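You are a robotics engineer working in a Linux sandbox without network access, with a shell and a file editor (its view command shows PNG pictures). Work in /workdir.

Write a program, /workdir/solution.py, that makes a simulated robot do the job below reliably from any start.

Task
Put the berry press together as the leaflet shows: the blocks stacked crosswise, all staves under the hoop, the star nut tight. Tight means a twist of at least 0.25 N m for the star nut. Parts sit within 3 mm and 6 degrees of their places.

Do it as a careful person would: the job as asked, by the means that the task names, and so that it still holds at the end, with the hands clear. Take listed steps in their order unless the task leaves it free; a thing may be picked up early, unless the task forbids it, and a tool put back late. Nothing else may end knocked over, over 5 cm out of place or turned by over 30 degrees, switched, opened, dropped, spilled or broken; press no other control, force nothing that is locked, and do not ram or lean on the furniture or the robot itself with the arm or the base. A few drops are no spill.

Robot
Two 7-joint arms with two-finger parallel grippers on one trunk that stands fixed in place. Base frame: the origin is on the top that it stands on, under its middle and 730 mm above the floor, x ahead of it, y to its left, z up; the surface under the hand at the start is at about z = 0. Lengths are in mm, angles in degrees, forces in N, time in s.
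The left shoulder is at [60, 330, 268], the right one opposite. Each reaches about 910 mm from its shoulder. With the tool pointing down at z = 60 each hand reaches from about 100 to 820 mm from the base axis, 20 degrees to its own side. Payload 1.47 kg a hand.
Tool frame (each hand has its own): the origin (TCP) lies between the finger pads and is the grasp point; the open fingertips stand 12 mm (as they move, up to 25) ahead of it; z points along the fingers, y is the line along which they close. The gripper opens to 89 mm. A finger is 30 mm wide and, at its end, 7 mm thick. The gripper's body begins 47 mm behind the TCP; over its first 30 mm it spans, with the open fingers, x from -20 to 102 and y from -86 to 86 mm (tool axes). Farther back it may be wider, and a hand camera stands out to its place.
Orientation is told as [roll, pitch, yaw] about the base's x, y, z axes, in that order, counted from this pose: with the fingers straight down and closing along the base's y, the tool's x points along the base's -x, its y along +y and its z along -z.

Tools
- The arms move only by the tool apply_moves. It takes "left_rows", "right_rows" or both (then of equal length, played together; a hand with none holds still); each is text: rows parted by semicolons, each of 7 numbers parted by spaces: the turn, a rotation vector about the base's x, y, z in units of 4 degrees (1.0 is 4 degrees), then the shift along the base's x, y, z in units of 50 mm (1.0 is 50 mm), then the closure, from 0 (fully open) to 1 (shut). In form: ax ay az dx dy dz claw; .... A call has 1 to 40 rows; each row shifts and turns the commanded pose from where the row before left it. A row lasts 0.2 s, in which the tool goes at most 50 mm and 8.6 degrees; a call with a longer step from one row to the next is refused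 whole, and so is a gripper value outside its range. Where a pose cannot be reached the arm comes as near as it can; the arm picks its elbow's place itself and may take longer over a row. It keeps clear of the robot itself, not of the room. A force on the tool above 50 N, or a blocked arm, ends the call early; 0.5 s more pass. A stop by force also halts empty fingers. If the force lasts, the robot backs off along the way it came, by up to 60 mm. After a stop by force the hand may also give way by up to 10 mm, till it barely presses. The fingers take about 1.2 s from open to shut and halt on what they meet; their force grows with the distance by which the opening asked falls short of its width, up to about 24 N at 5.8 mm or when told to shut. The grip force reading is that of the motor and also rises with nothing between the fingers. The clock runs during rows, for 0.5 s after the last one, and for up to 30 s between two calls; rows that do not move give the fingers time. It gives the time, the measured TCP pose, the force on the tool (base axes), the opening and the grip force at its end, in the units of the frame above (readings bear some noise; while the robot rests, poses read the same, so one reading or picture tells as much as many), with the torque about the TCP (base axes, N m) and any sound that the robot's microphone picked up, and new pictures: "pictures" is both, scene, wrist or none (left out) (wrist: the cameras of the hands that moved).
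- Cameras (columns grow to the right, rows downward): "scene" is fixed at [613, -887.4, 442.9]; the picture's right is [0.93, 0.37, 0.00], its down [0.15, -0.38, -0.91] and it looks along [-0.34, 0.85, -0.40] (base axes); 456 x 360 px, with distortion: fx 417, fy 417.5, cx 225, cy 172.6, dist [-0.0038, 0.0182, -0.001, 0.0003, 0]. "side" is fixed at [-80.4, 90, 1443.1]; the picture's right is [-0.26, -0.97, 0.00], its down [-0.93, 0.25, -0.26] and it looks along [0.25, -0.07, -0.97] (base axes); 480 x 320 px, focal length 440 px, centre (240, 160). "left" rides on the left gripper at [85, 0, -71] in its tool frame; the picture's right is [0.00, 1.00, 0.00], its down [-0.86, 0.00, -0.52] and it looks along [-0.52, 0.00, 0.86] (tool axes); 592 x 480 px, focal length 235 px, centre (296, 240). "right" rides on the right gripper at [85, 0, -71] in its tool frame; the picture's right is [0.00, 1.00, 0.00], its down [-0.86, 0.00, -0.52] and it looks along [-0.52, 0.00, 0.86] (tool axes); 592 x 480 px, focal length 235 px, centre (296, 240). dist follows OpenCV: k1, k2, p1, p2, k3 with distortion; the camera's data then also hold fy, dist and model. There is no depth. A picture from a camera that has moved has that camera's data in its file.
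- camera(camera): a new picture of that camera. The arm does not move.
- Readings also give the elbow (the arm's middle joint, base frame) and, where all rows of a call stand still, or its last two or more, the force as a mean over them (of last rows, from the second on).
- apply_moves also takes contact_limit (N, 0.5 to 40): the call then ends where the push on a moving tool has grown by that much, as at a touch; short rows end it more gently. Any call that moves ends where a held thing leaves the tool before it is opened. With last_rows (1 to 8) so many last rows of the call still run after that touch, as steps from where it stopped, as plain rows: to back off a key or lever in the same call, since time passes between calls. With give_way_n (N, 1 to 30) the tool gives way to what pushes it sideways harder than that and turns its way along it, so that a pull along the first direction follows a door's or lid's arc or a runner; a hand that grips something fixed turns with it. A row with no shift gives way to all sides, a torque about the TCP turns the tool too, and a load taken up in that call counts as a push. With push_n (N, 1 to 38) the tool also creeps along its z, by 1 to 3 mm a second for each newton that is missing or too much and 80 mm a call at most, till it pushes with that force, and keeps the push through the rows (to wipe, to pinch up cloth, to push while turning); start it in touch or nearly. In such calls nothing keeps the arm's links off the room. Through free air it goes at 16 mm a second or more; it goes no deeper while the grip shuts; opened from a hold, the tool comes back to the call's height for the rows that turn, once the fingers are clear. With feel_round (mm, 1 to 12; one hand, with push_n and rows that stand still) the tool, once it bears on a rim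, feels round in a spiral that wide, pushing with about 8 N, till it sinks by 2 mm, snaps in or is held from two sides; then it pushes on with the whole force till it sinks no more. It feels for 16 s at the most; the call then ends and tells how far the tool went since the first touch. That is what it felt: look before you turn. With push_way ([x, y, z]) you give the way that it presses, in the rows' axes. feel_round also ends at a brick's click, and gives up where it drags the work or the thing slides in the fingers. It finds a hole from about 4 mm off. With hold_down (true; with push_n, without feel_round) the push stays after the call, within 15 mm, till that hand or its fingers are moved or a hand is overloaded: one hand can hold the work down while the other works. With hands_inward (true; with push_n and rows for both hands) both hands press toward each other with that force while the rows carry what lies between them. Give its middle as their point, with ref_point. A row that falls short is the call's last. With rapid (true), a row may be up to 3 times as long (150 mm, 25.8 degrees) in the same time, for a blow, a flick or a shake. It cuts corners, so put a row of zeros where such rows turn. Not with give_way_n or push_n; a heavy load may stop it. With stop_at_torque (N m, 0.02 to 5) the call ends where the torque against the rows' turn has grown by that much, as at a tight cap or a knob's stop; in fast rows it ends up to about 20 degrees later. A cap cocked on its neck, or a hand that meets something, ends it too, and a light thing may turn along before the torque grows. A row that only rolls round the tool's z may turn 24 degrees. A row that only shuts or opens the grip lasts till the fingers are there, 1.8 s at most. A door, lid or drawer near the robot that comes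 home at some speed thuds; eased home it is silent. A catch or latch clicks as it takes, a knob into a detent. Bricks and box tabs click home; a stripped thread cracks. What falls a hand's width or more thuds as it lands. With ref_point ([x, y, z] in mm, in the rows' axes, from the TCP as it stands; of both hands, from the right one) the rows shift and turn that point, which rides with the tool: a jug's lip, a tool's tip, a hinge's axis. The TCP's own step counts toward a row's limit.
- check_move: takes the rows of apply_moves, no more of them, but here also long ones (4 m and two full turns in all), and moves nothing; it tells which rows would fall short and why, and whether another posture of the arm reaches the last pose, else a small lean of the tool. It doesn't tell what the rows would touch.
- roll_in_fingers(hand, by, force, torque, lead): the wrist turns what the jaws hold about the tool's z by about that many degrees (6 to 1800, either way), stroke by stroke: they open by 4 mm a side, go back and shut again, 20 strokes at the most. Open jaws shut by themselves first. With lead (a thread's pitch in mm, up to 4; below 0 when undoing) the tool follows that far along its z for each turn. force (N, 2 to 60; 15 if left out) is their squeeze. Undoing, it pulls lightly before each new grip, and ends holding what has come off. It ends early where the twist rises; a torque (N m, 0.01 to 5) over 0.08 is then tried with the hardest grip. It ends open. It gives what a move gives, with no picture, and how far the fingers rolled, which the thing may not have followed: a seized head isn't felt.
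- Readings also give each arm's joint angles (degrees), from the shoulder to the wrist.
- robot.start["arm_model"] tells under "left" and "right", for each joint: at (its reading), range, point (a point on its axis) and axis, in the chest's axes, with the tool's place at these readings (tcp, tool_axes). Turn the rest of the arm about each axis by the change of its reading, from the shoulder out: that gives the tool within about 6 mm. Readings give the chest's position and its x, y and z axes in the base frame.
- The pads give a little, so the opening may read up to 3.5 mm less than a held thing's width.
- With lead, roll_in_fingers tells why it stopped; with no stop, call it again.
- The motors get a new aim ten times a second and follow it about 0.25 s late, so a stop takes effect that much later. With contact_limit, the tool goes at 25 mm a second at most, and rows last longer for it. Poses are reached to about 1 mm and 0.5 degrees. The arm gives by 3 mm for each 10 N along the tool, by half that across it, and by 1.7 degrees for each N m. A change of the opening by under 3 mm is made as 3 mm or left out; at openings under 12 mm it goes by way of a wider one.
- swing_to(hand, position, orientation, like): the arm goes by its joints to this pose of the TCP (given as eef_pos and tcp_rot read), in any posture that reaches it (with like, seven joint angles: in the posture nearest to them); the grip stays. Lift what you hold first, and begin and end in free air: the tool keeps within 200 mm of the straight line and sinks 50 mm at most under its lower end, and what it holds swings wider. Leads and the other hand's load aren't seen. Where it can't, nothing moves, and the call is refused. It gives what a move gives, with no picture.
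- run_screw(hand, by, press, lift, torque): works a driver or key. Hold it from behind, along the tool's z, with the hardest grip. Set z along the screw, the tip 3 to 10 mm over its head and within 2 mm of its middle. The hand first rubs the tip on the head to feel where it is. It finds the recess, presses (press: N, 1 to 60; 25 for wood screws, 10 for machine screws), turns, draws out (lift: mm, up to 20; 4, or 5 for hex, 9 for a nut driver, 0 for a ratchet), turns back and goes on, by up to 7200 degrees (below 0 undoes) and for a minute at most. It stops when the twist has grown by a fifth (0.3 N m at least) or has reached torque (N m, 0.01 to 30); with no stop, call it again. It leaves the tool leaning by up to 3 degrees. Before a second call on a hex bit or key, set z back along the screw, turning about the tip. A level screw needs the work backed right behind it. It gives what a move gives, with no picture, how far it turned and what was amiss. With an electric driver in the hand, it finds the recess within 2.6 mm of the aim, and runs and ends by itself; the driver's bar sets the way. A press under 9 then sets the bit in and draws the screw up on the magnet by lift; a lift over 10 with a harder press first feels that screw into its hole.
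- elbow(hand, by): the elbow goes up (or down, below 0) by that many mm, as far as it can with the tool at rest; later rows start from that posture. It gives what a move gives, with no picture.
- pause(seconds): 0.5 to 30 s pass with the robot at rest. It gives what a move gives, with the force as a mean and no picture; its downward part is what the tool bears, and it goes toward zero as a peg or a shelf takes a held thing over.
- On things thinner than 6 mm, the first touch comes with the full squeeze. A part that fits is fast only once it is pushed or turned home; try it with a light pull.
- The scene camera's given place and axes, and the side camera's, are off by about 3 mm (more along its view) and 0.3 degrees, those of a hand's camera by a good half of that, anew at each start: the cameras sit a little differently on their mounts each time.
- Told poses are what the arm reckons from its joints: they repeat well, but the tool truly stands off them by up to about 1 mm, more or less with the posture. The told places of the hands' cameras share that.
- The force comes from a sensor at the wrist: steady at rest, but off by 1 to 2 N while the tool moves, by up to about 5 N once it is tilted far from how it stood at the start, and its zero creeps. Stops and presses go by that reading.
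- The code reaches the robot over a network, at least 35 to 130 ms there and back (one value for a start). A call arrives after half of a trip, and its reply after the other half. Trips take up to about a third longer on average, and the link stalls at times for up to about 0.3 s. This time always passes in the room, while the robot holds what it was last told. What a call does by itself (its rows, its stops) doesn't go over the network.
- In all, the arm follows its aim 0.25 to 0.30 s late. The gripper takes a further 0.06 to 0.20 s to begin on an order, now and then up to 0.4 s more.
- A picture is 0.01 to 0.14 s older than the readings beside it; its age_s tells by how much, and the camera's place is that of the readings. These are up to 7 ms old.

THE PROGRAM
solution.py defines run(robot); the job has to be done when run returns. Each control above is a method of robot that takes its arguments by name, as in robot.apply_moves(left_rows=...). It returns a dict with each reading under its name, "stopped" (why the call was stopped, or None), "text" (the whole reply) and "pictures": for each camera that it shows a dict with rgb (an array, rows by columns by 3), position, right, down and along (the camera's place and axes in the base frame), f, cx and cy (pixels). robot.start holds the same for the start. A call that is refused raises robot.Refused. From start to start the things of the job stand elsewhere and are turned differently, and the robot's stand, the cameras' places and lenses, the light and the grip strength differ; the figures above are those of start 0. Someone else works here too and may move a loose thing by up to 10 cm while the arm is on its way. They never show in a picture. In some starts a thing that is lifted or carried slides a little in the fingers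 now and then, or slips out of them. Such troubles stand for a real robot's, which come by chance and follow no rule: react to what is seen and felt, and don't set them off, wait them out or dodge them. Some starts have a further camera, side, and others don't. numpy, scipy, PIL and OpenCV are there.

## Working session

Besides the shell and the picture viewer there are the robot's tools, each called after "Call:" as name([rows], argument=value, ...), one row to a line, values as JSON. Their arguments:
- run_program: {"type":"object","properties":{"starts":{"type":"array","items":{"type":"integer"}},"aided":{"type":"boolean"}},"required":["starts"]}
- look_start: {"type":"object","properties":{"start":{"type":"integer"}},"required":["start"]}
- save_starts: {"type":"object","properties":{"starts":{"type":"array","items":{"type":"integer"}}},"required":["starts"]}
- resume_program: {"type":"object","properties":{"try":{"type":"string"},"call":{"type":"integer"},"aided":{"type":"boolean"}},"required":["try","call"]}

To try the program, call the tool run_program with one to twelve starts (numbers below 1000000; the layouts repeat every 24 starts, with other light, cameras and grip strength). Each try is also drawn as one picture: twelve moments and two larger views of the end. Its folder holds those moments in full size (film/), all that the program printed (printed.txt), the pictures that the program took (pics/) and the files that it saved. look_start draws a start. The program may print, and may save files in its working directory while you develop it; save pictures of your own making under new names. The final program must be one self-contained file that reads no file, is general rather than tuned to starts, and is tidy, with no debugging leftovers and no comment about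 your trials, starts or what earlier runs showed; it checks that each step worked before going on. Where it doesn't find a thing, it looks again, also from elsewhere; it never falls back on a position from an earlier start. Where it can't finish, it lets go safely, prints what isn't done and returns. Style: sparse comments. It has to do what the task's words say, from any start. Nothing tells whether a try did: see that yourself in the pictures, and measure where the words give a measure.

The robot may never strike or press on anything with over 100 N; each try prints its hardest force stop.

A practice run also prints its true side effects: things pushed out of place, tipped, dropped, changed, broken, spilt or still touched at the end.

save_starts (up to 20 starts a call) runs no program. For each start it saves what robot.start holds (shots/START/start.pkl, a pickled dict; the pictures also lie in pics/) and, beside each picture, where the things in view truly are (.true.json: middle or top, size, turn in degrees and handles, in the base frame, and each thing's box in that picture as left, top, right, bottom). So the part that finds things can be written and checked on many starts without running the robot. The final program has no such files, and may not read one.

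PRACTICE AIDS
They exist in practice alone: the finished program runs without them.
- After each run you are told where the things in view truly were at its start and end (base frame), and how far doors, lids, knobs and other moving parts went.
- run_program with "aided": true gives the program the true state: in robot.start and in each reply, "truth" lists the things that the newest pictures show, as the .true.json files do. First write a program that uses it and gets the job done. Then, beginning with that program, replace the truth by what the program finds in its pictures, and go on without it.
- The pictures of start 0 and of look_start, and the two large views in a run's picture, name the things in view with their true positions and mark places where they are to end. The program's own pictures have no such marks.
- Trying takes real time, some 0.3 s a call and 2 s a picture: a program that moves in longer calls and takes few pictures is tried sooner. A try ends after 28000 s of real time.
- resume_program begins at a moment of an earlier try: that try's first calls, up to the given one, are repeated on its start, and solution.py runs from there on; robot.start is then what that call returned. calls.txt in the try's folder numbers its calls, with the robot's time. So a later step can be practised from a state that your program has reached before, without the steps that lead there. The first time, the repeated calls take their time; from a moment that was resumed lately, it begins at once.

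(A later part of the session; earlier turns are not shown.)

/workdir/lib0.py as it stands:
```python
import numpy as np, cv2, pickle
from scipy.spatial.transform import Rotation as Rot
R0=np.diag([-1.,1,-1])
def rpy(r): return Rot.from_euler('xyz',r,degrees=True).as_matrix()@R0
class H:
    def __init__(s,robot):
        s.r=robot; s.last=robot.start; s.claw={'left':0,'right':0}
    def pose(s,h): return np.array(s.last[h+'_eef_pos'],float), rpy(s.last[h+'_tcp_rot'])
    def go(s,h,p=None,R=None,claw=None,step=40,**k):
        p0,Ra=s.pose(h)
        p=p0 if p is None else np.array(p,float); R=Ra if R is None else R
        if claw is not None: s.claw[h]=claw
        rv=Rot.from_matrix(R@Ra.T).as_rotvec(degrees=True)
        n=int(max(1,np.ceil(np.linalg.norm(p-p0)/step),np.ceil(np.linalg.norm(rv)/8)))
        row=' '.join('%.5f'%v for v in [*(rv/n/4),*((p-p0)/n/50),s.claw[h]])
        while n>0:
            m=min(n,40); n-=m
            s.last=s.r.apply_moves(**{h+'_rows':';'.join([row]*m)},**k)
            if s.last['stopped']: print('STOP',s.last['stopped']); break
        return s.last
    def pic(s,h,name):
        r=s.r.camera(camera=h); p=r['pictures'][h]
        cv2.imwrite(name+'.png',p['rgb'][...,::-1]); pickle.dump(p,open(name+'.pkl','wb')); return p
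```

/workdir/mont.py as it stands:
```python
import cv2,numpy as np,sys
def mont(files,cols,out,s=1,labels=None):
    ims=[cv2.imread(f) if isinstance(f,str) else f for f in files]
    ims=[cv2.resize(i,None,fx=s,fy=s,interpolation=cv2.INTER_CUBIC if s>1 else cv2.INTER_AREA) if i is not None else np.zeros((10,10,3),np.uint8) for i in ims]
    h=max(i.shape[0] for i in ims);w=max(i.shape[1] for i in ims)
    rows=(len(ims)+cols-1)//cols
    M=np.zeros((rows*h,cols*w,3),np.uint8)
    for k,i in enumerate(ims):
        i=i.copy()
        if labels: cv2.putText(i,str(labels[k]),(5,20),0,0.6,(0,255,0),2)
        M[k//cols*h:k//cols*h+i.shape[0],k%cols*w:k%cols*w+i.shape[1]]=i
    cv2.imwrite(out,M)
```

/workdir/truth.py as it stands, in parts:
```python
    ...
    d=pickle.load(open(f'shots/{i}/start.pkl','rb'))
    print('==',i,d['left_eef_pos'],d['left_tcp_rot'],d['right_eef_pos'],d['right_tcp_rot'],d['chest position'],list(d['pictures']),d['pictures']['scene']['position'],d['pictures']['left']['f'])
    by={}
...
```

View /workdir/v/a.png

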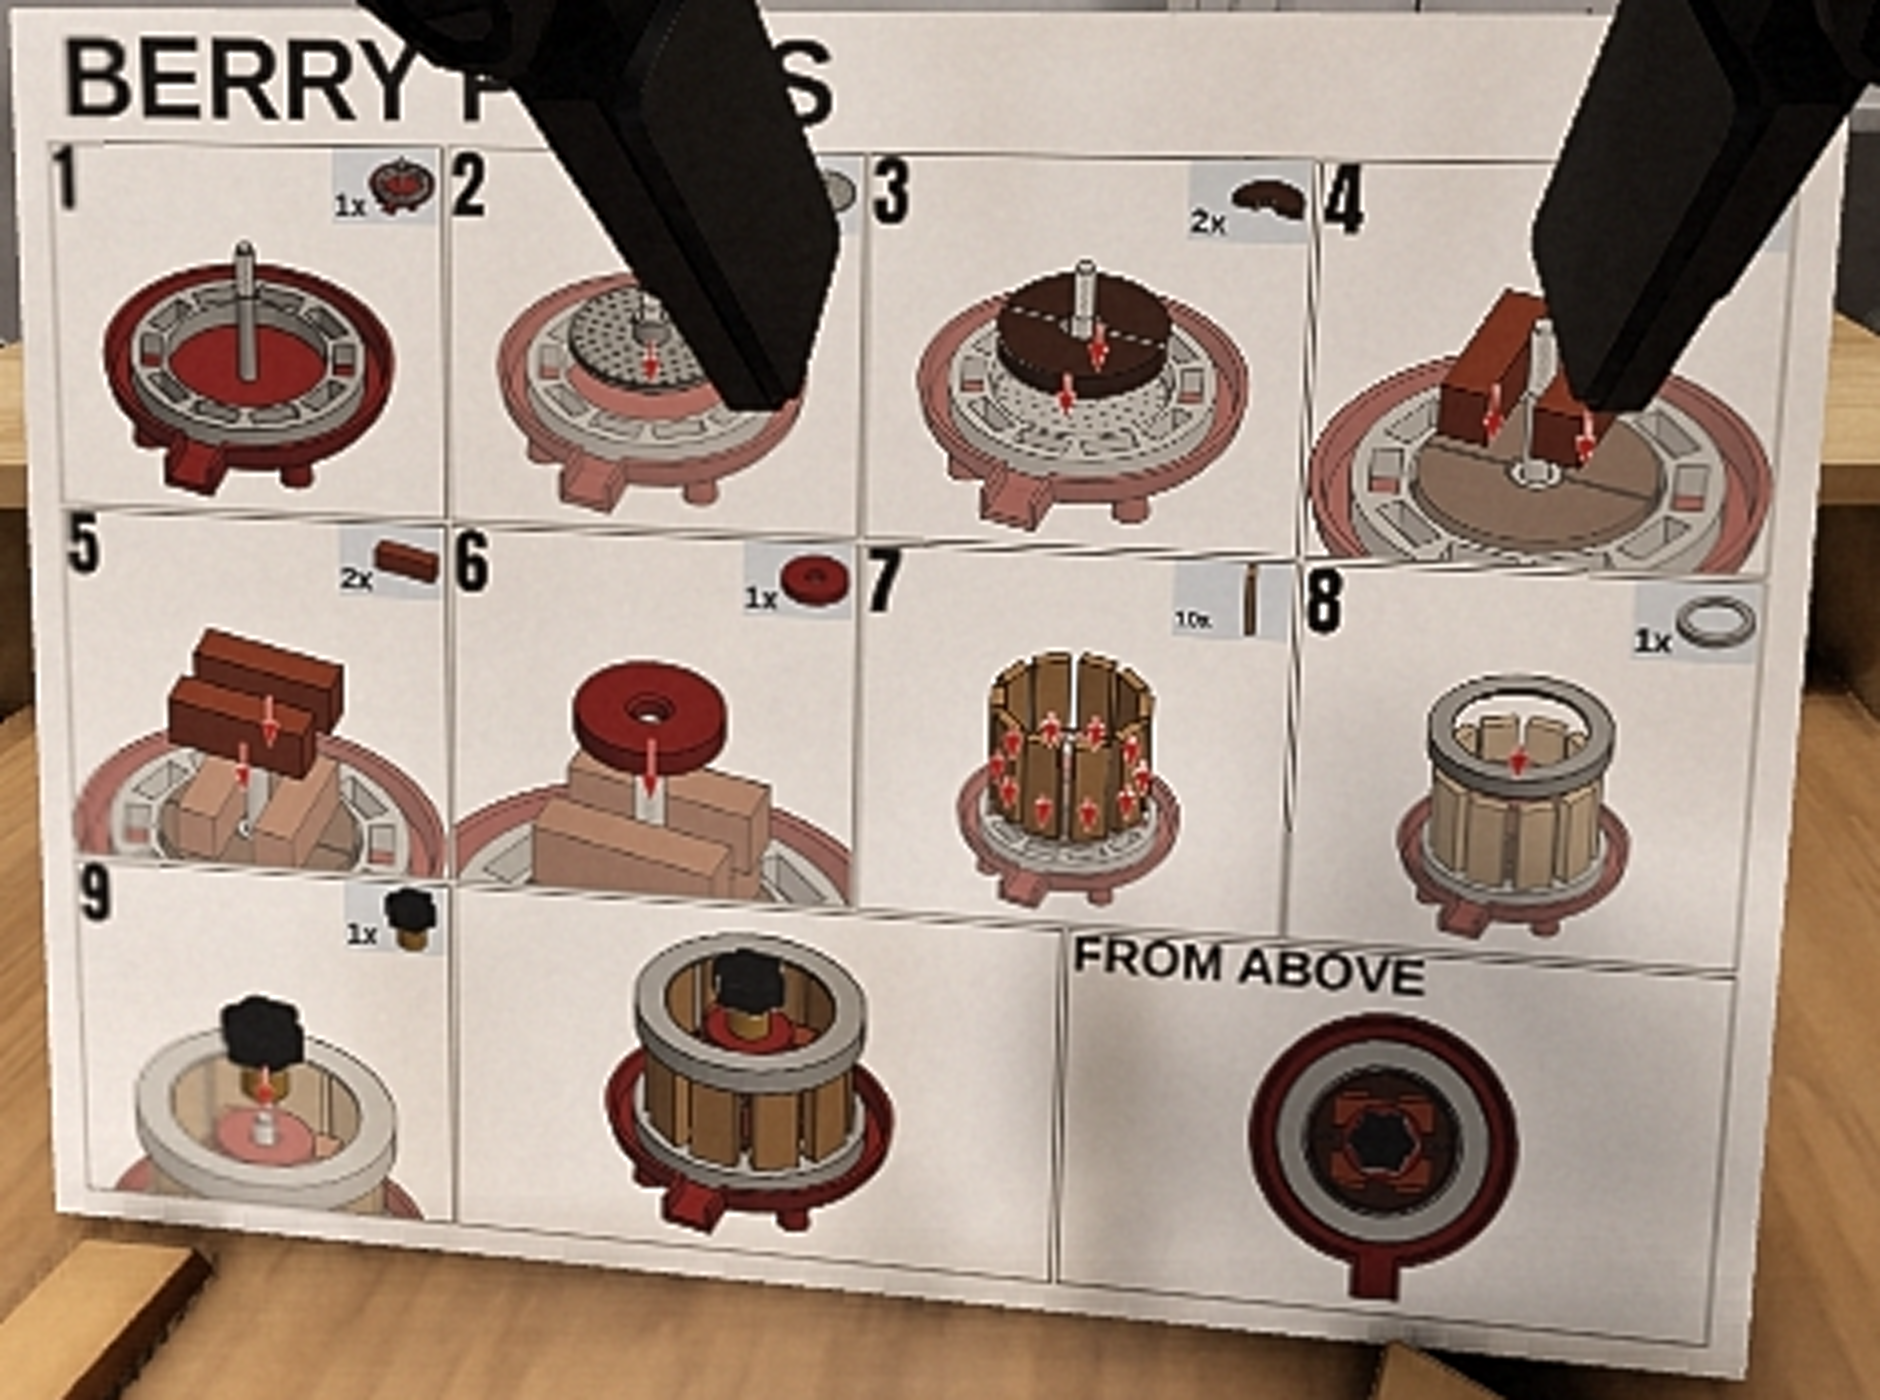

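View /workdir/v/b.png

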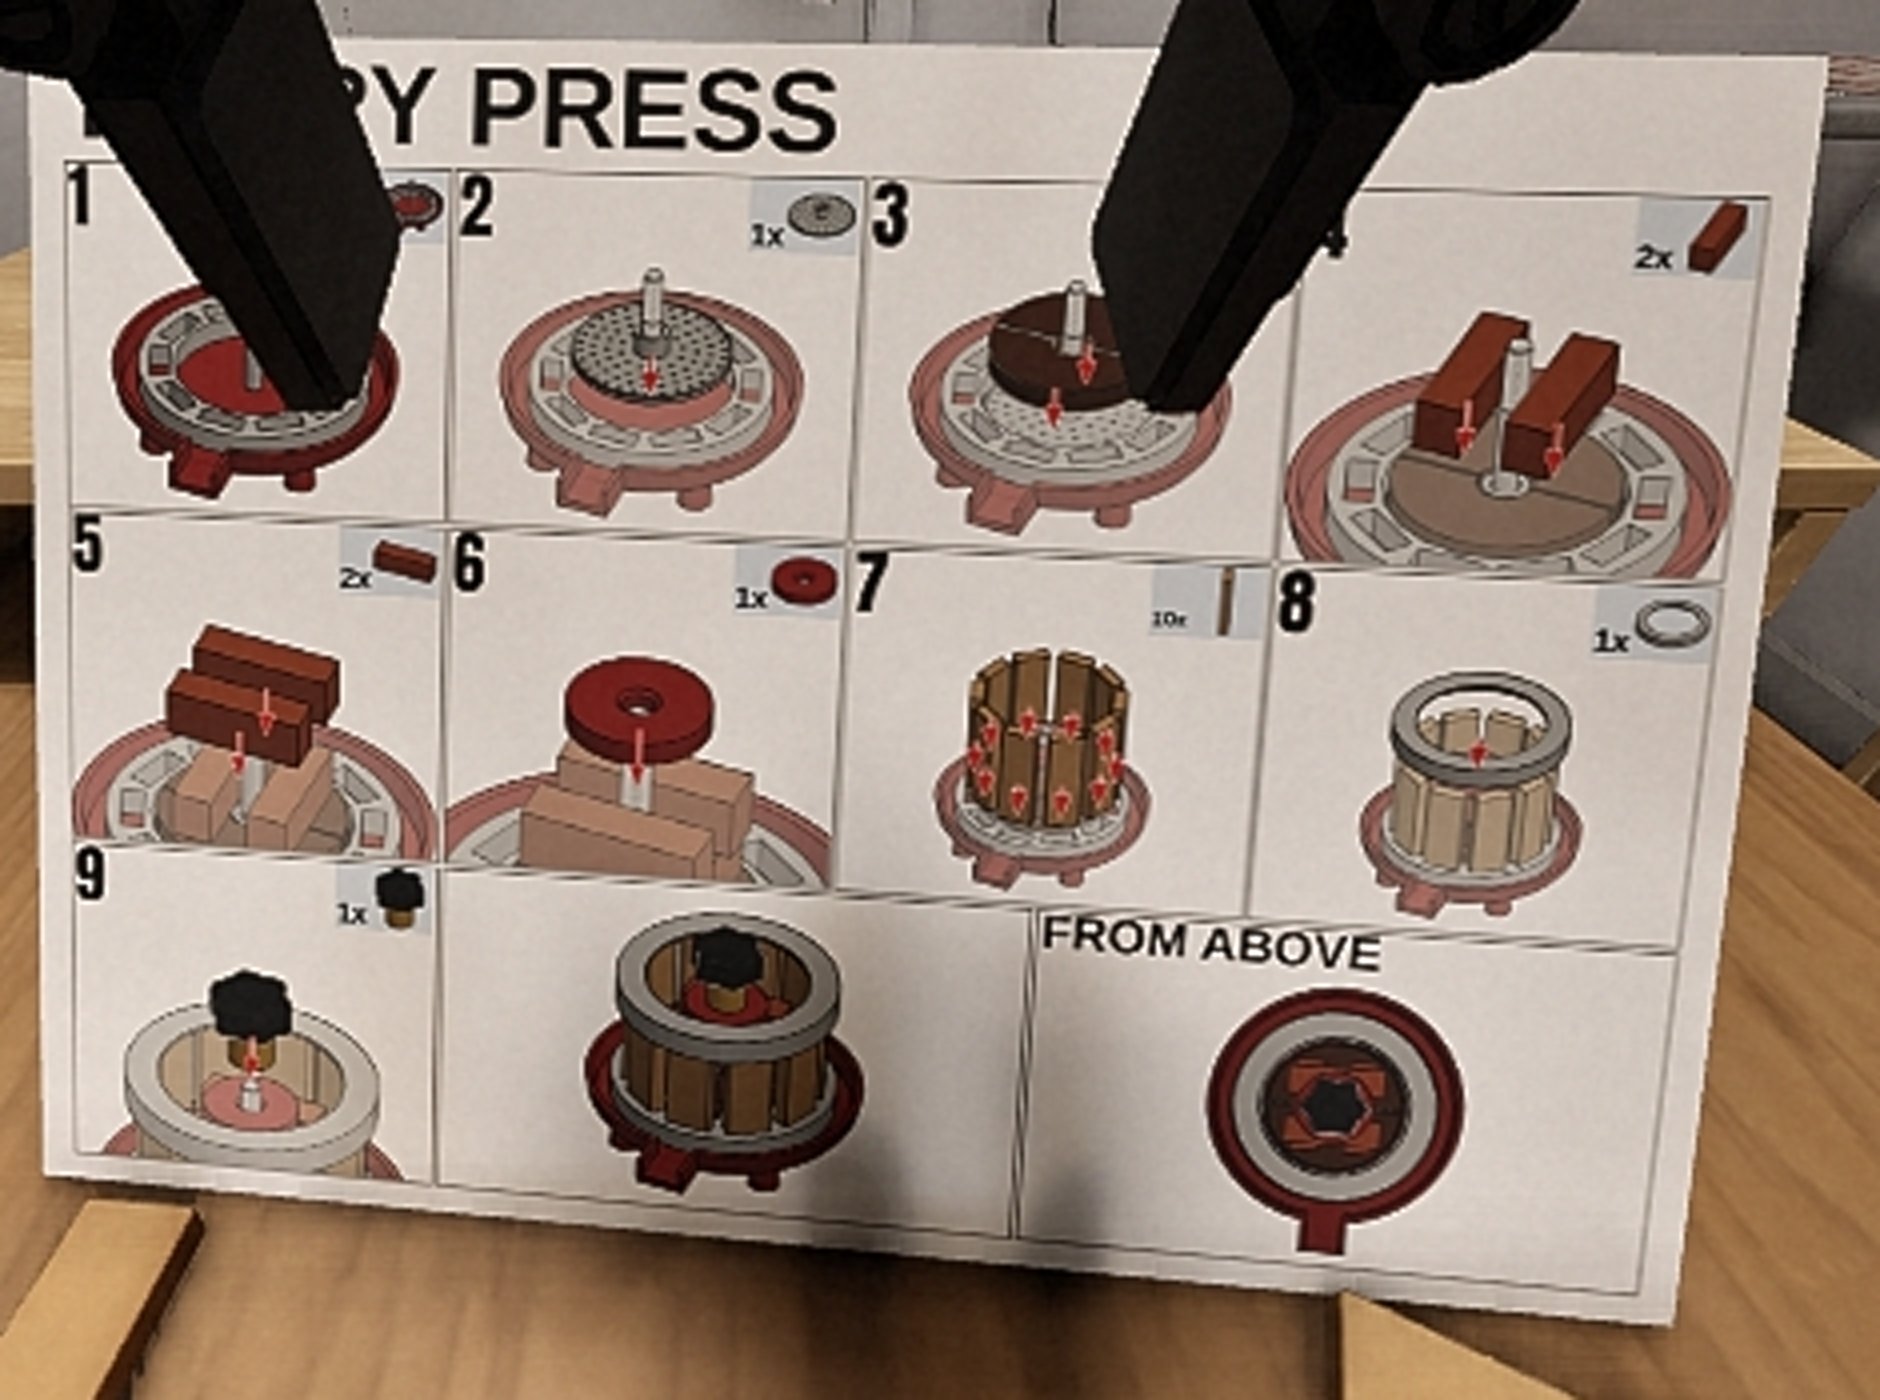

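```bash
cd /workdir; cat lib0.py > solution.py; cat >> solution.py <<'E'
import time,os
def look(h,hand,target,dist,elev,az,name):
    # camera looks at target from distance, elevation angle from vertical
    R=Rot.from_euler('z',az,degrees=True).as_matrix()@rpy([0,31-elev-12,0])
    d=Rot.from_euler('z',az,degrees=True).apply([np.sin(np.radians(elev)),0,-np.cos(np.radians(elev))])
    c=np.array(target)-dist*d
    p=c-R@np.array([85,0,-71.])
    o=h.go(hand,p,R); print(name,p.round(),o[hand+'_eef_pos'],o[hand+'_tcp_rot'])
    h.pic(hand,name)
def run(robot):
    print(os.cpu_count(),os.getcwd(),time.time())
    h=H(robot)
    h.go('left',[300,350,350])
    for i in range(8):
        o=robot.apply_moves(right_rows='0 0 0 0.01 0 0 0'); print(o['right_eef_pos'],o['right_tcp_rot'])
    for i in range(3):
        o=robot.apply_moves(right_rows='0 0 0 0 0 0 0'); print(o['right_eef_pos'],o['right_tcp_rot'])
    for s in [1,-1,1,-1]:
        o=robot.apply_moves(right_rows=f'0 0 0 {s} {s*0} 0 0;0 0 0 0 {s} 0 0'); print(o['right_eef_pos'],o['right_tcp_rot'])
        o=robot.pause(seconds=1); print('  ',o['right_eef_pos'],o['right_tcp_rot'])
    h.last=o
    print(robot.check_move(right_rows='0 0 0 0 0 -2 0;0 0 20 0 0 0 0;0 0 20 0 0 0 0;0 0 0 15 0 0 0'))
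    t=time.time()
    B=[350,-80,40]
    look(h,'right',B,230,0,0,'b0')
    look(h,'right',B,230,30,0,'b1')
    look(h,'right',B,230,30,70,'b2')
    look(h,'right',B,230,50,70,'b3')
    h.go('right',[350,-250,300],rpy([0,0,0]))
    look(h,'right',[300,-280,20],170,0,0,'n0')
    look(h,'right',[340,-280,20],200,35,0,'n1')
    look(h,'right',[370,-390,20],220,0,0,'h0')
    look(h,'right',[370,-390,20],220,35,-40,'h1')
    h.go('right',[450,-150,300],rpy([0,0,0]))
    h.go('right',[560,-150,190],rpy([0,-25,0]))
    for i,(p,r) in enumerate([([600,-170,130],[0,-25,0]),([606,-180,126],[0,-25,0]),([602,-160,133],[0,-25,0]),([604,-150,128],[0,-25,0]),([640,-150,190],[0,-25,0]),([670,-170,240],[0,-25,0]),([670,-100,240],[0,-25,0])]):
        o=h.go('right',p,rpy(r),contact_limit=5); h.pic('right','l%d'%i)
    h.go('right',[400,-300,350],rpy([0,0,0]))
    look(h,'left',[360,110,10],220,0,0,'s0')
    look(h,'left',[360,110,10],220,40,-30,'s1')
    look(h,'left',[340,290,10],220,0,0,'p0')
    print(time.time()-t)
E
```

```text
(no output)
```

Call:
run_program(starts=[12])

```text
start 12: the program ran to its end; ended at 70 s after 61 calls; force stops 0; side effects: none; picture: runs/005_start12/film.png
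truly, at the start (base frame, mm): round strainer middle [360.0, 110.0, 18.0], turned -90.0 degrees; half pressing plate middle [391.0, 260.0, 16.0], turned -90.0 degrees; half pressing plate middle [306.0, 260.0, 16.0], turned -90.0 degrees; press block middle [67.0, 195.0, 13.0], turned -15.0 degrees; press block middle [182.0, 105.0, 21.0], turned -62.0 degrees; press block middle [120.0, -158.0, 13.0], turned -155.0 degrees; press block middle [249.0, -309.0, 21.0], turned -173.0 degrees; red thrust disc middle [390.0, -245.0, 13.0], turned -90.0 degrees; basket stave middle [506.0, 133.0, 58.0], turned -80.0 degrees; basket stave middle [561.0, 7.0, 14.0], turned 94.0 degrees; basket stave middle [470.0, 193.0, 58.0], turned -90.0 degrees; basket stave middle [506.0, 315.0, 58.0], turned -158.0 degrees; basket stave middle [543.0, 255.0, 50.0], turned 115.0 degrees; basket stave middle [459.0, -53.0, 58.0], turned -95.0 degrees; basket stave middle [501.0, -136.0, 58.0], turned 100.0 degrees; basket stave middle [470.0, -343.0, 58.0], turned -90.0 degrees
truly, at the end (base frame, mm): round strainer middle [360.0, 110.0, 18.0], turned -90.0 degrees; half pressing plate middle [391.0, 260.0, 16.0], turned -90.0 degrees; half pressing plate middle [306.0, 260.0, 16.0], turned -90.0 degrees; press block middle [67.0, 195.0, 13.0], turned -15.0 degrees; press block middle [182.0, 105.0, 21.0], turned -62.0 degrees; press block middle [120.0, -158.0, 13.0], turned -155.0 degrees; press block middle [249.0, -309.0, 21.0], turned -173.0 degrees; red thrust disc middle [390.0, -245.0, 13.0], turned -90.0 degrees; basket stave middle [506.0, 133.0, 58.0], turned -80.0 degrees; basket stave middle [561.0, 7.0, 14.0], turned 94.0 degrees; basket stave middle [470.0, 193.0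, 58.0], turned -90.0 degrees; basket stave middle [506.0, 315.0, 58.0], turned -158.0 degrees; basket stave middle [543.0, 255.0, 50.0], turned 115.0 degrees; basket stave middle [459.0, -53.0, 58.0], turned -95.0 degrees; basket stave middle [501.0, -136.0, 58.0], turned 100.0 degrees; basket stave middle [470.0, -343.0, 58.0], turned -90.0 degrees
2 /workdir/runs/005_start12 1798502149.626816
[417.4, -199.3, 272.3] [0.0, 0.0, 0.1]
[418.4, -199.1, 272.2] [0.0, 0.0, 0.1]
[418.3, -199.1, 272.3] [0.0, 0.0, 0.1]
[419.6, -199.7, 272.5] [0.1, 0.0, 0.1]
[419.6, -199.7, 272.5] [0.0, 0.0, 0.1]
[420.6, -199.5, 272.3] [0.0, 0.0, 0.1]
[420.5, -199.6, 272.2] [0.0, 0.0, 0.1]
[421.6, -199.1, 272.3] [0.0, 0.0, 0.1]
[421.6, -199.2, 272.2] [0.0, 0.0, 0.1]
[421.6, -199.2, 272.2] [0.0, 0.0, 0.1]
[421.6, -199.2, 272.2] [0.0, 0.0, 0.1]
[470.9, -149.4, 272.1] [0.0, 0.0, 0.2]
   [470.9, -149.3, 272.2] [0.1, 0.0, 0.1]
[420.9, -199.0, 273.1] [0.2, -0.2, 0.2]
   [421.3, -199.2, 271.9] [0.0, 0.0, 0.1]
[471.1, -148.7, 273.1] [0.0, 0.0, 0.2]
   [470.8, -149.3, 273.1] [0.1, 0.0, 0.1]
[421.4, -199.6, 272.4] [0.1, -0.1, 0.1]
   [421.5, -199.6, 272.4] [0.0, 0.0, 0.1]
{'stopped': None, 'text': 'right hand would fall short: row 2, 3, 4 (row 2: joint 7 at its end (1 is at the shoulder); short by 0.0 mm and 6.0 degrees; no clear posture reaches the last pose from here)', 'right hand would fall short': 'row 2, 3, 4 (row 2: joint 7 at its end (1 is at the shoulder); short by 0.0 mm and 6.0 degrees; no clear posture reaches the last pose from here)', 'pictures': {}}
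b0 [407. -80. 175.] [407.3, -79.9, 175.2] [0.0, 19.0, 0.2]
b1 [332. -80. 186.] [331.5, -79.7, 186.2] [0.4, -11.2, -0.3]
b2 [344. -97. 186.] [344.5, -96.7, 183.8] [-0.3, -11.0, 70.1]
b3 [ 327. -143.  171.] [326.6, -142.9, 171.7] [0.1, -31.2, 69.9]
n0 [ 357. -280.   95.] [357.6, -281.0, 94.1] [-0.1, 19.2, 0.0]
n1 [ 327. -280.  139.] [326.8, -279.5, 139.0] [-0.2, -16.5, -0.1]
h0 [ 427. -390.  145.] [427.1, -390.1, 145.5] [0.5, 19.6, 0.1]
h1 [ 351. -374.  155.] [351.1, -374.2, 155.6] [-0.1, -16.1, -40.5]
s0 [417. 110. 135.] [416.8, 111.2, 135.8] [0.2, 18.9, 0.2]
s1 [328. 128. 143.] [329.0, 126.8, 142.3] [0.2, -21.0, -30.2]
p0 [397. 290. 135.] [396.9, 290.1, 134.6] [-0.3, 19.0, -0.1]
37.25121593475342
```

```bash
cd /workdir; python3 -c "
from mont import *
d='runs/005_start12/'
mont([cv2.imread(d+n+'.png')[:400,96:496] for n in ['b0','b1','b2','b3']],2,'v/a.png',2)
mont([cv2.imread(d+n+'.png')[:330,96:496] for n in ['n0','n1','h0','h1','s1','p0']],3,'v/b.png',1.6)
mont([cv2.imread(d+n+'.png')[::-1,::-1][100:] for n in ['l0','l4','l5','l6']],2,'v/c.png',1.5)
"
```

```text
(no output)
```

View /workdir/v/a.png

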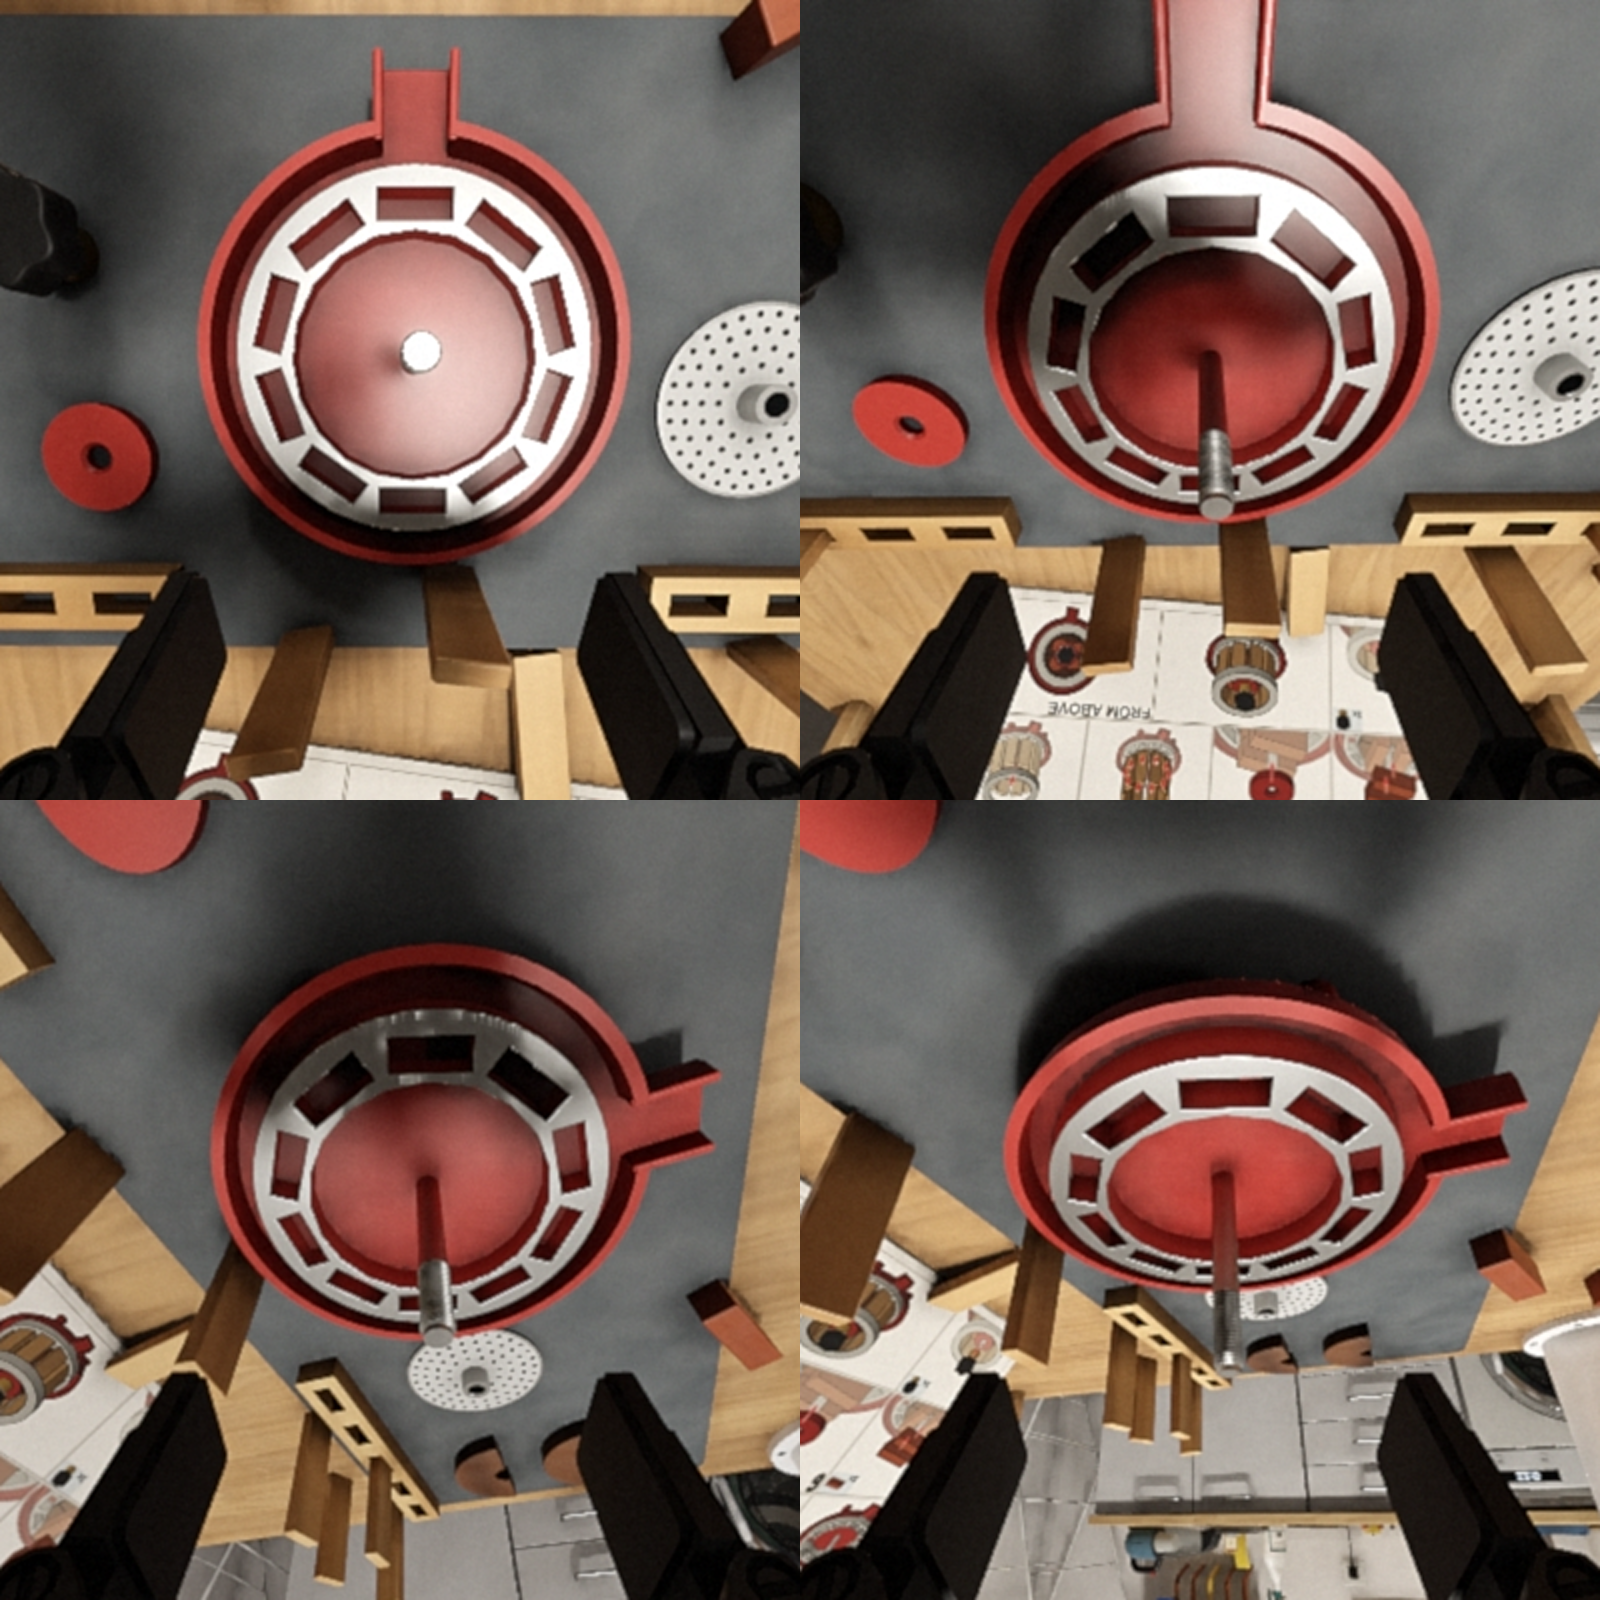

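View /workdir/v/b.png

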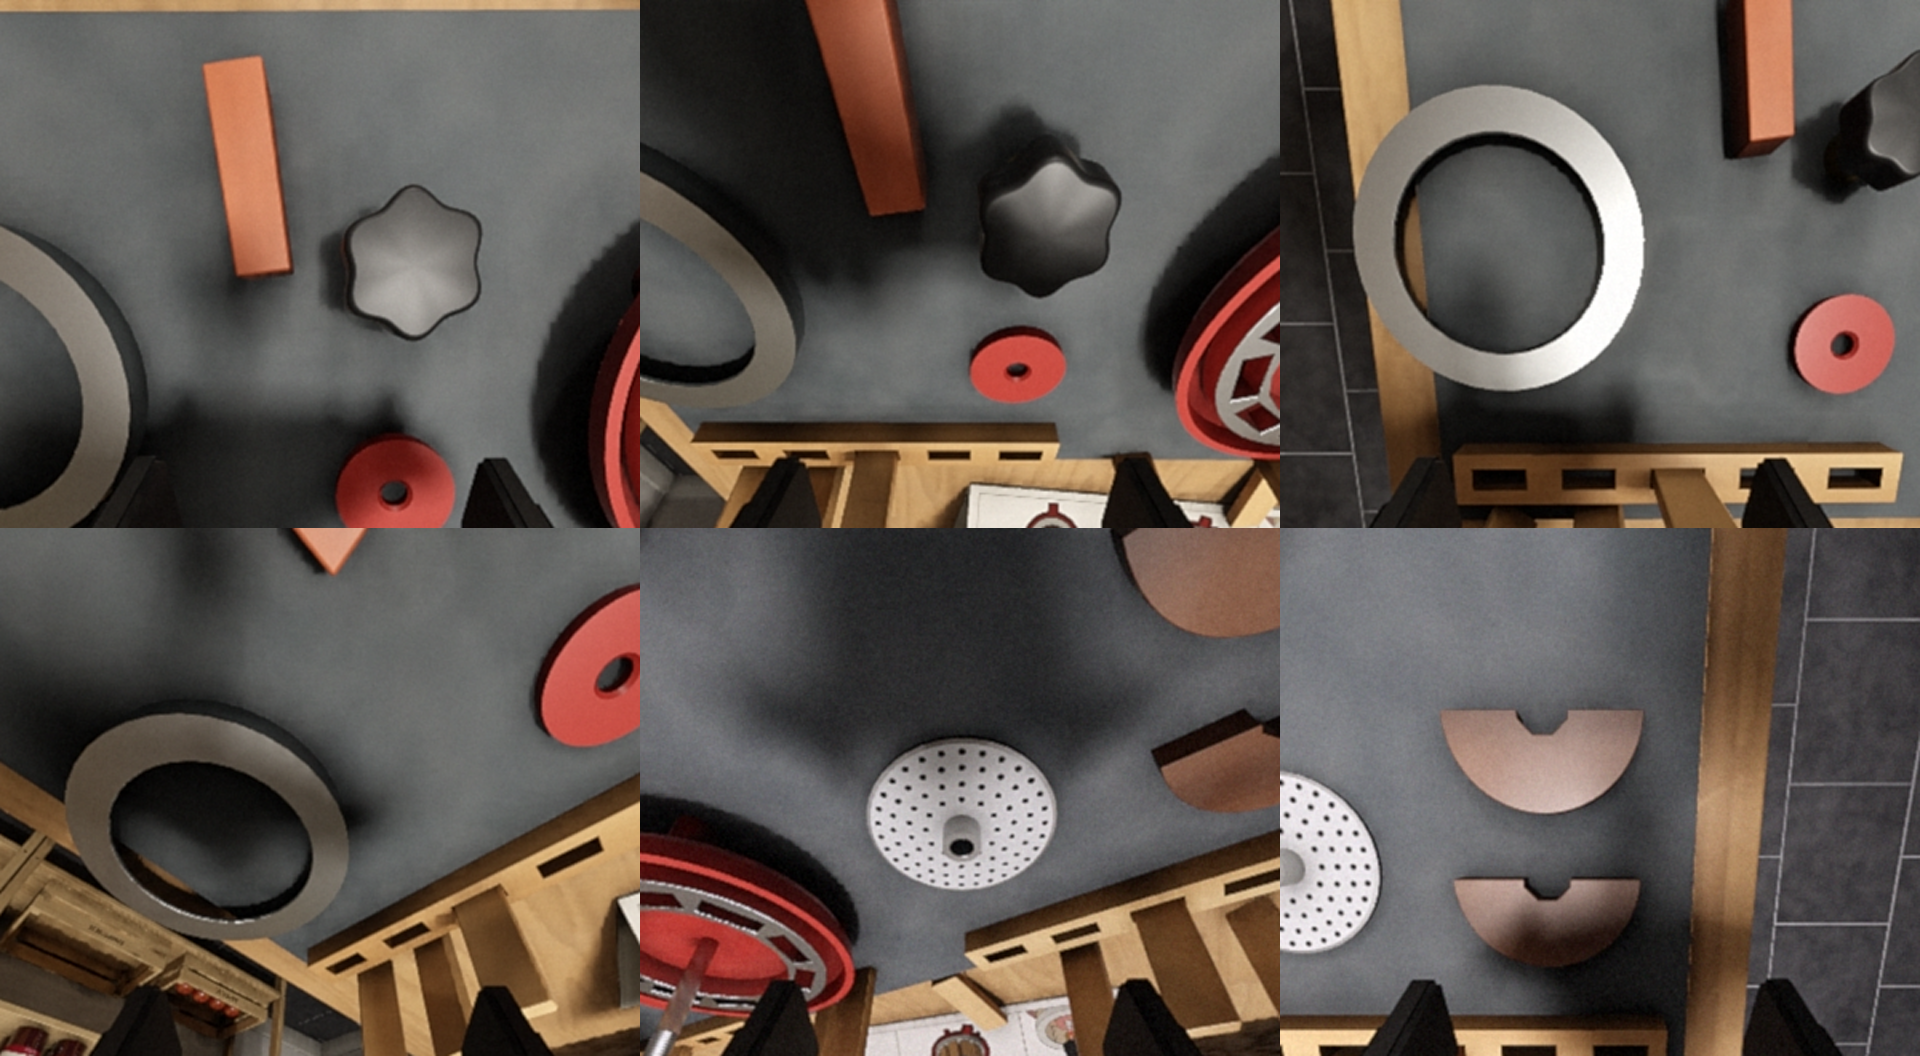

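View /workdir/v/c.png

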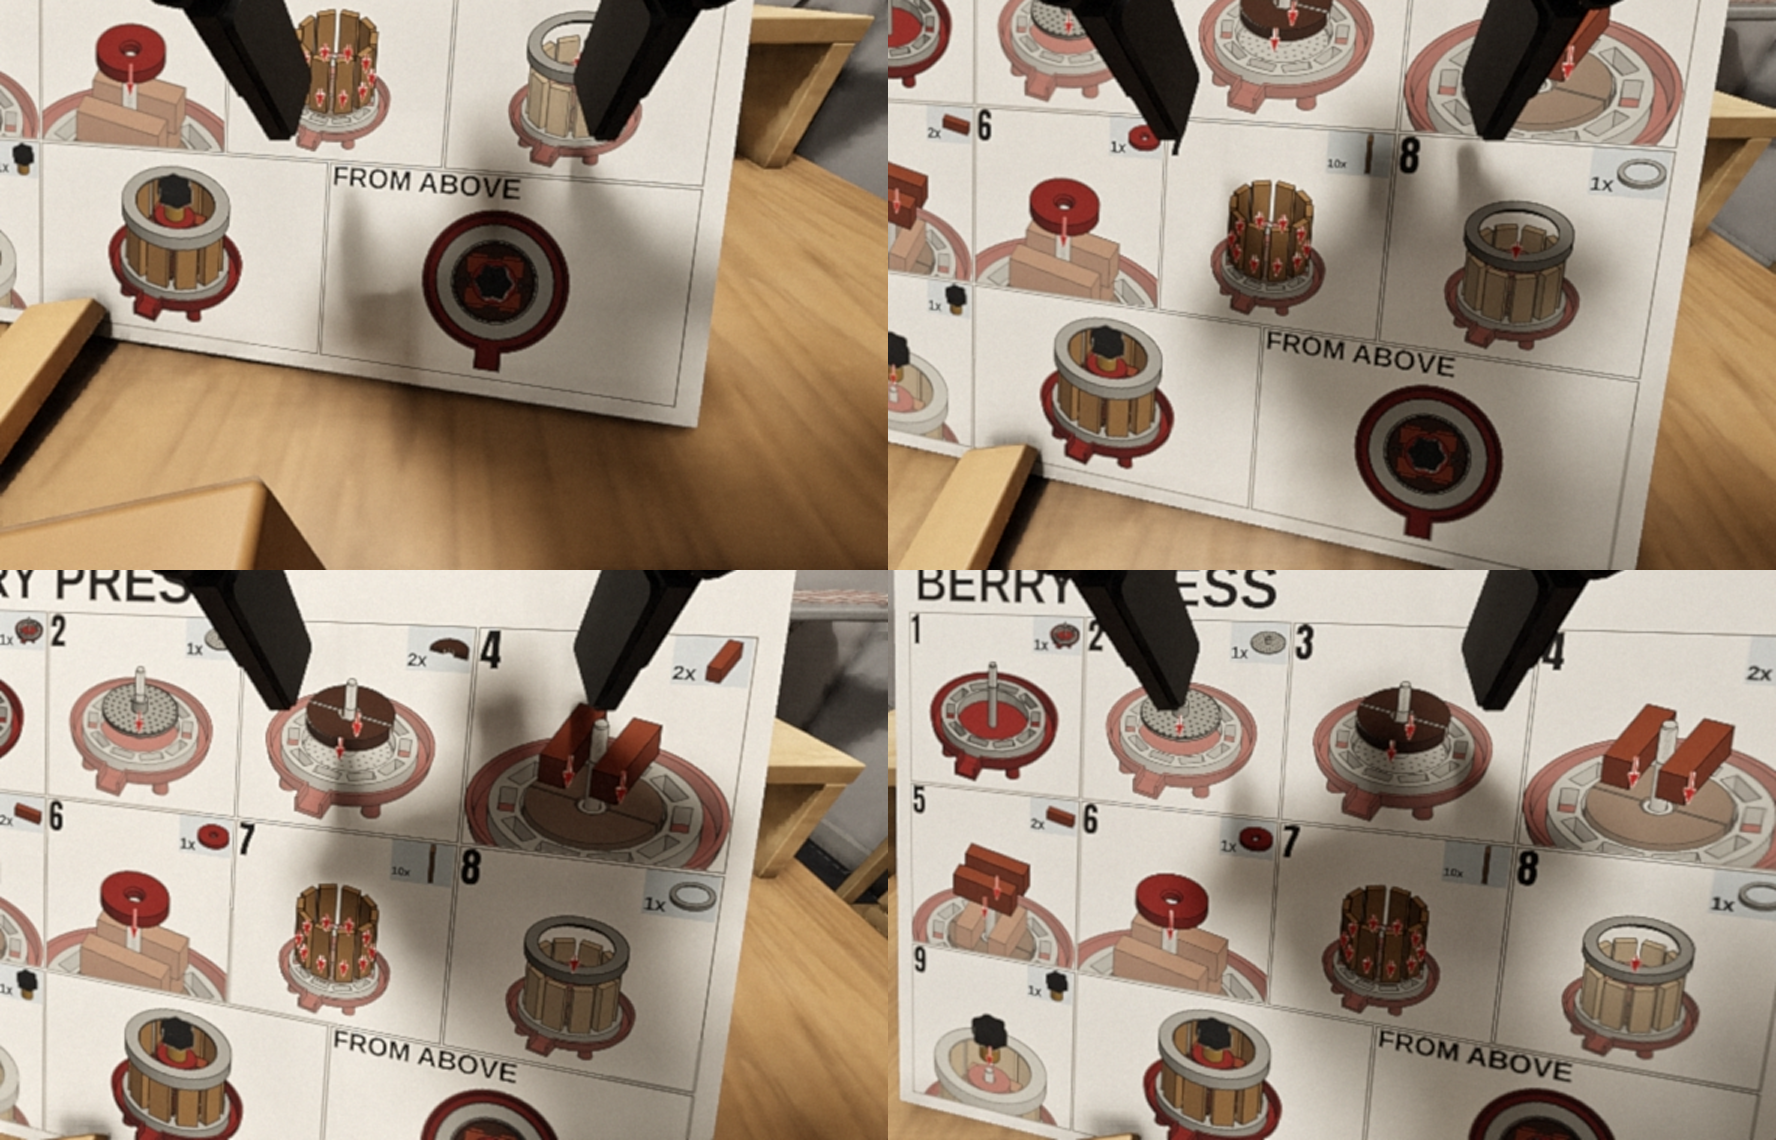

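```bash
cd /workdir; cat > meas.py <<'E'
import numpy as np,cv2,pickle
from scipy.optimize import least_squares
from scipy.spatial.transform import Rotation as Rot
class Cam:
    def __init__(s,p):
        s.rgb=p['rgb']; s.c=np.array(p['position'],float); s.R=np.array([p['right'],p['down'],p['along']],float)
        U,_,V=np.linalg.svd(s.R); s.R=U@V
        s.f=p['f']; s.cx=p['cx']-.5; s.cy=p['cy']-.5
        s.im=cv2.GaussianBlur(np.sqrt(s.rgb.astype(np.float32)/255)*255,(0,0),.6)
    def proj(s,P,d=None):
        q=(P-s.c)@s.R.T
        if d is not None: q=Rot.from_rotvec(np.radians(d[3:])).apply(q.reshape(-1,3)-d[:3]).reshape(q.shape)
        return q[...,:2]/q[...,2:]*s.f+[s.cx,s.cy]
    def ray(s,u,v): return np.array([(u-s.cx)/s.f,(v-s.cy)/s.f,1])@s.R
    def at(s,u,v,z): r=s.ray(u,v); return s.c+r*(z-s.c[2])/r[2]
    def ortho(s,x0,x1,y0,y1,z,res):
        X,Y=np.meshgrid(np.arange(x0,x1,res),np.arange(y0,y1,res),indexing='ij')
        uv=s.proj(np.stack([X,Y,X*0+z],-1)).astype(np.float32)
        return cv2.remap(s.rgb,uv[...,0],uv[...,1],cv2.INTER_CUBIC)
def load(f): return Cam(pickle.load(open(f,'rb')))
def tri(obs):
    A=np.zeros((3,3));b=np.zeros(3)
    for c,u,v in obs:
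        r=c.ray(u,v); r/=np.linalg.norm(r); M=np.eye(3)-np.outer(r,r); A+=M;b+=M@c.c
    return np.linalg.solve(A,b)
def find(c,P,T,w,d=None):
    uv=c.proj(P,d); t=c.proj(P+T*.1,d)-uv; t/=np.linalg.norm(t,axis=1,keepdims=True); n=t[:,::-1]*[1,-1]
    s=np.arange(-w-.5,w+.6,.25)
    g=(uv[:,None]+s[None,:,None]*n[:,None]).astype(np.float32)
    pr=cv2.remap(c.im,g[...,0],g[...,1],cv2.INTER_CUBIC)
    G=np.linalg.norm(pr[:,4:]-pr[:,:-4],axis=2); k=G.argmax(1); ok=(k>0)&(k<G.shape[1]-1)&(G.max(1)>5)
    ok&=(uv[:,0]>3)&(uv[:,0]<588)&(uv[:,1]>3)&(uv[:,1]<400)
    return uv+s[2:-2][k][:,None]*n,n,ok
def fit(cams,model,x0,ws=(4,3,2,1.5,1.5),cal=False,d0=np.zeros(6)):
    x=np.r_[x0,d0].astype(float); N=len(x0)
    for w in ws:
        obs=[find(c,*model(x[:N],c),w,x[N:]) for c in cams]
        def res(x):
            r=[(((c.proj(model(x[:N],c)[0],x[N:])-m)*n).sum(1))[ok] for c,(m,n,ok) in zip(cams,obs)]
            return np.concatenate(r+[(x[N:]-d0)/np.array([2,2,2,.2,.2,.2])*(1 if cal else 1e3)])
        o=least_squares(res,x,loss='cauchy',f_scale=.4); x=o.x
    print('rms',np.median(abs(o.fun)),len(o.fun))
    return x[:N],x[N:]
def circ(cx,cy,z,r,n=90):
    a=np.linspace(0,2*np.pi,n,endpoint=False)
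    return np.c_[cx+r*np.cos(a),cy+r*np.sin(a),a*0+z],np.c_[-np.sin(a),np.cos(a),a*0]
def poly(V,n=5):
    V=np.array(V,float);W=np.roll(V,-1,0);t=np.linspace(.15,.85,n)[None,:,None]
    T=(W-V)/np.linalg.norm(W-V,axis=1,keepdims=True)
    return (V[:,None]*(1-t)+W[:,None]*t).reshape(-1,3),np.repeat(T,n,0)
def cat(l): return np.concatenate([a for a,b in l]),np.concatenate([b for a,b in l])
def draw(c,P,d=None,s=3):
    im=cv2.resize(c.rgb[...,::-1],None,fx=s,fy=s,interpolation=cv2.INTER_CUBIC)
    for u,v in (c.proj(P,d)+.5)*s-.5: cv2.circle(im,(int(round(u)),int(round(v))),1,(0,255,0),-1)
    return im
E
cat > m1.py <<'E'
from meas import *
np.set_printoptions(precision=2,suppress=True)
d='runs/005_start12/'
b=[load(d+f'b{i}.pkl') for i in range(4)]
def px(i,x,y): return (b[i],(x%800+.5)/2-.5+96,(y%800+.5)/2-.5)
print('tip',tri([px(0,422,351),px(1,1217,505),px(2,438,1336),px(3,1232,1365)]))
print('foot',tri([px(1,1209,358),px(2,428,1183),px(3,1222,1178)]))
print('thread start',tri([px(1,1214,440),px(2,434,1270),px(3,1228,1300)]))
print('slot corner',tri([px(0,377,186),px(1,1168,196)]),tri([px(0,454,186),px(1,1258,196)]))
print('rim corner',tri([px(0,373,121),px(1,1155,102)]))
E
python3 m1.py
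```

```text
tip [340.49 -72.59 132.9 ]
foot [339.5  -73.73  39.39]
thread start [338.97 -73.53 103.28]
slot corner [271.43 -88.63  52.21] [271.54 -57.11  52.57]
rim corner [246.23 -90.89  49.21]
```

```bash
cd /workdir; cat > m1.py <<'E'
from meas import *
np.set_printoptions(precision=2,suppress=True)
d='runs/005_start12/'
b=[load(d+f'b{i}.pkl') for i in range(4)]
def model(x,c):
    cx,cy,yaw,z,r0,r1,hw,ro,ri,zr,rr,rri=x
    L=[circ(cx,cy,z,ro),circ(cx,cy,z,ri),circ(cx,cy,zr,rr)]
    for k in range(10):
        a=np.radians(yaw+36*k);u=np.array([np.cos(a),np.sin(a),0]);v=np.array([-np.sin(a),np.cos(a),0]);o=np.array([cx,cy,z])
        L.append(poly([o+r0*u-hw*v,o+r1*u-hw*v,o+r1*u+hw*v,o+r0*u+hw*v]))
    L.append(circ(cx,cy,zr,rri))
    return cat(L)
x,dc=fit(b,model,[340,-73,0,52.4,55,69,16,78,53,50,96,90],cal=True)
print(x,dc)
x,dc=fit(b,model,x,cal=True,ws=(1.5,1.5,1.2))
print(x,dc)
from mont import mont
mont([draw(c,model(x,c)[0],dc)[100:1000,500:1300] for c in b],2,'v/a.png')
E
python3 m1.py
```

```text
rms 0.2560711369060177 2066
[341.55 -74.09  -0.54  50.01  45.15  59.61  13.3   67.31  45.68  48.47
  82.75  77.82] [ 1.2  -8.78 33.16 -0.01  0.52 -0.36]
rms 0.42687631804104376 834
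[341.76 -74.8    2.    50.67  45.08  59.36  14.11  67.69  46.21  47.79
  82.78  78.43] [-6.49 -0.32 -0.01  0.23 -1.99  1.8 ]
```

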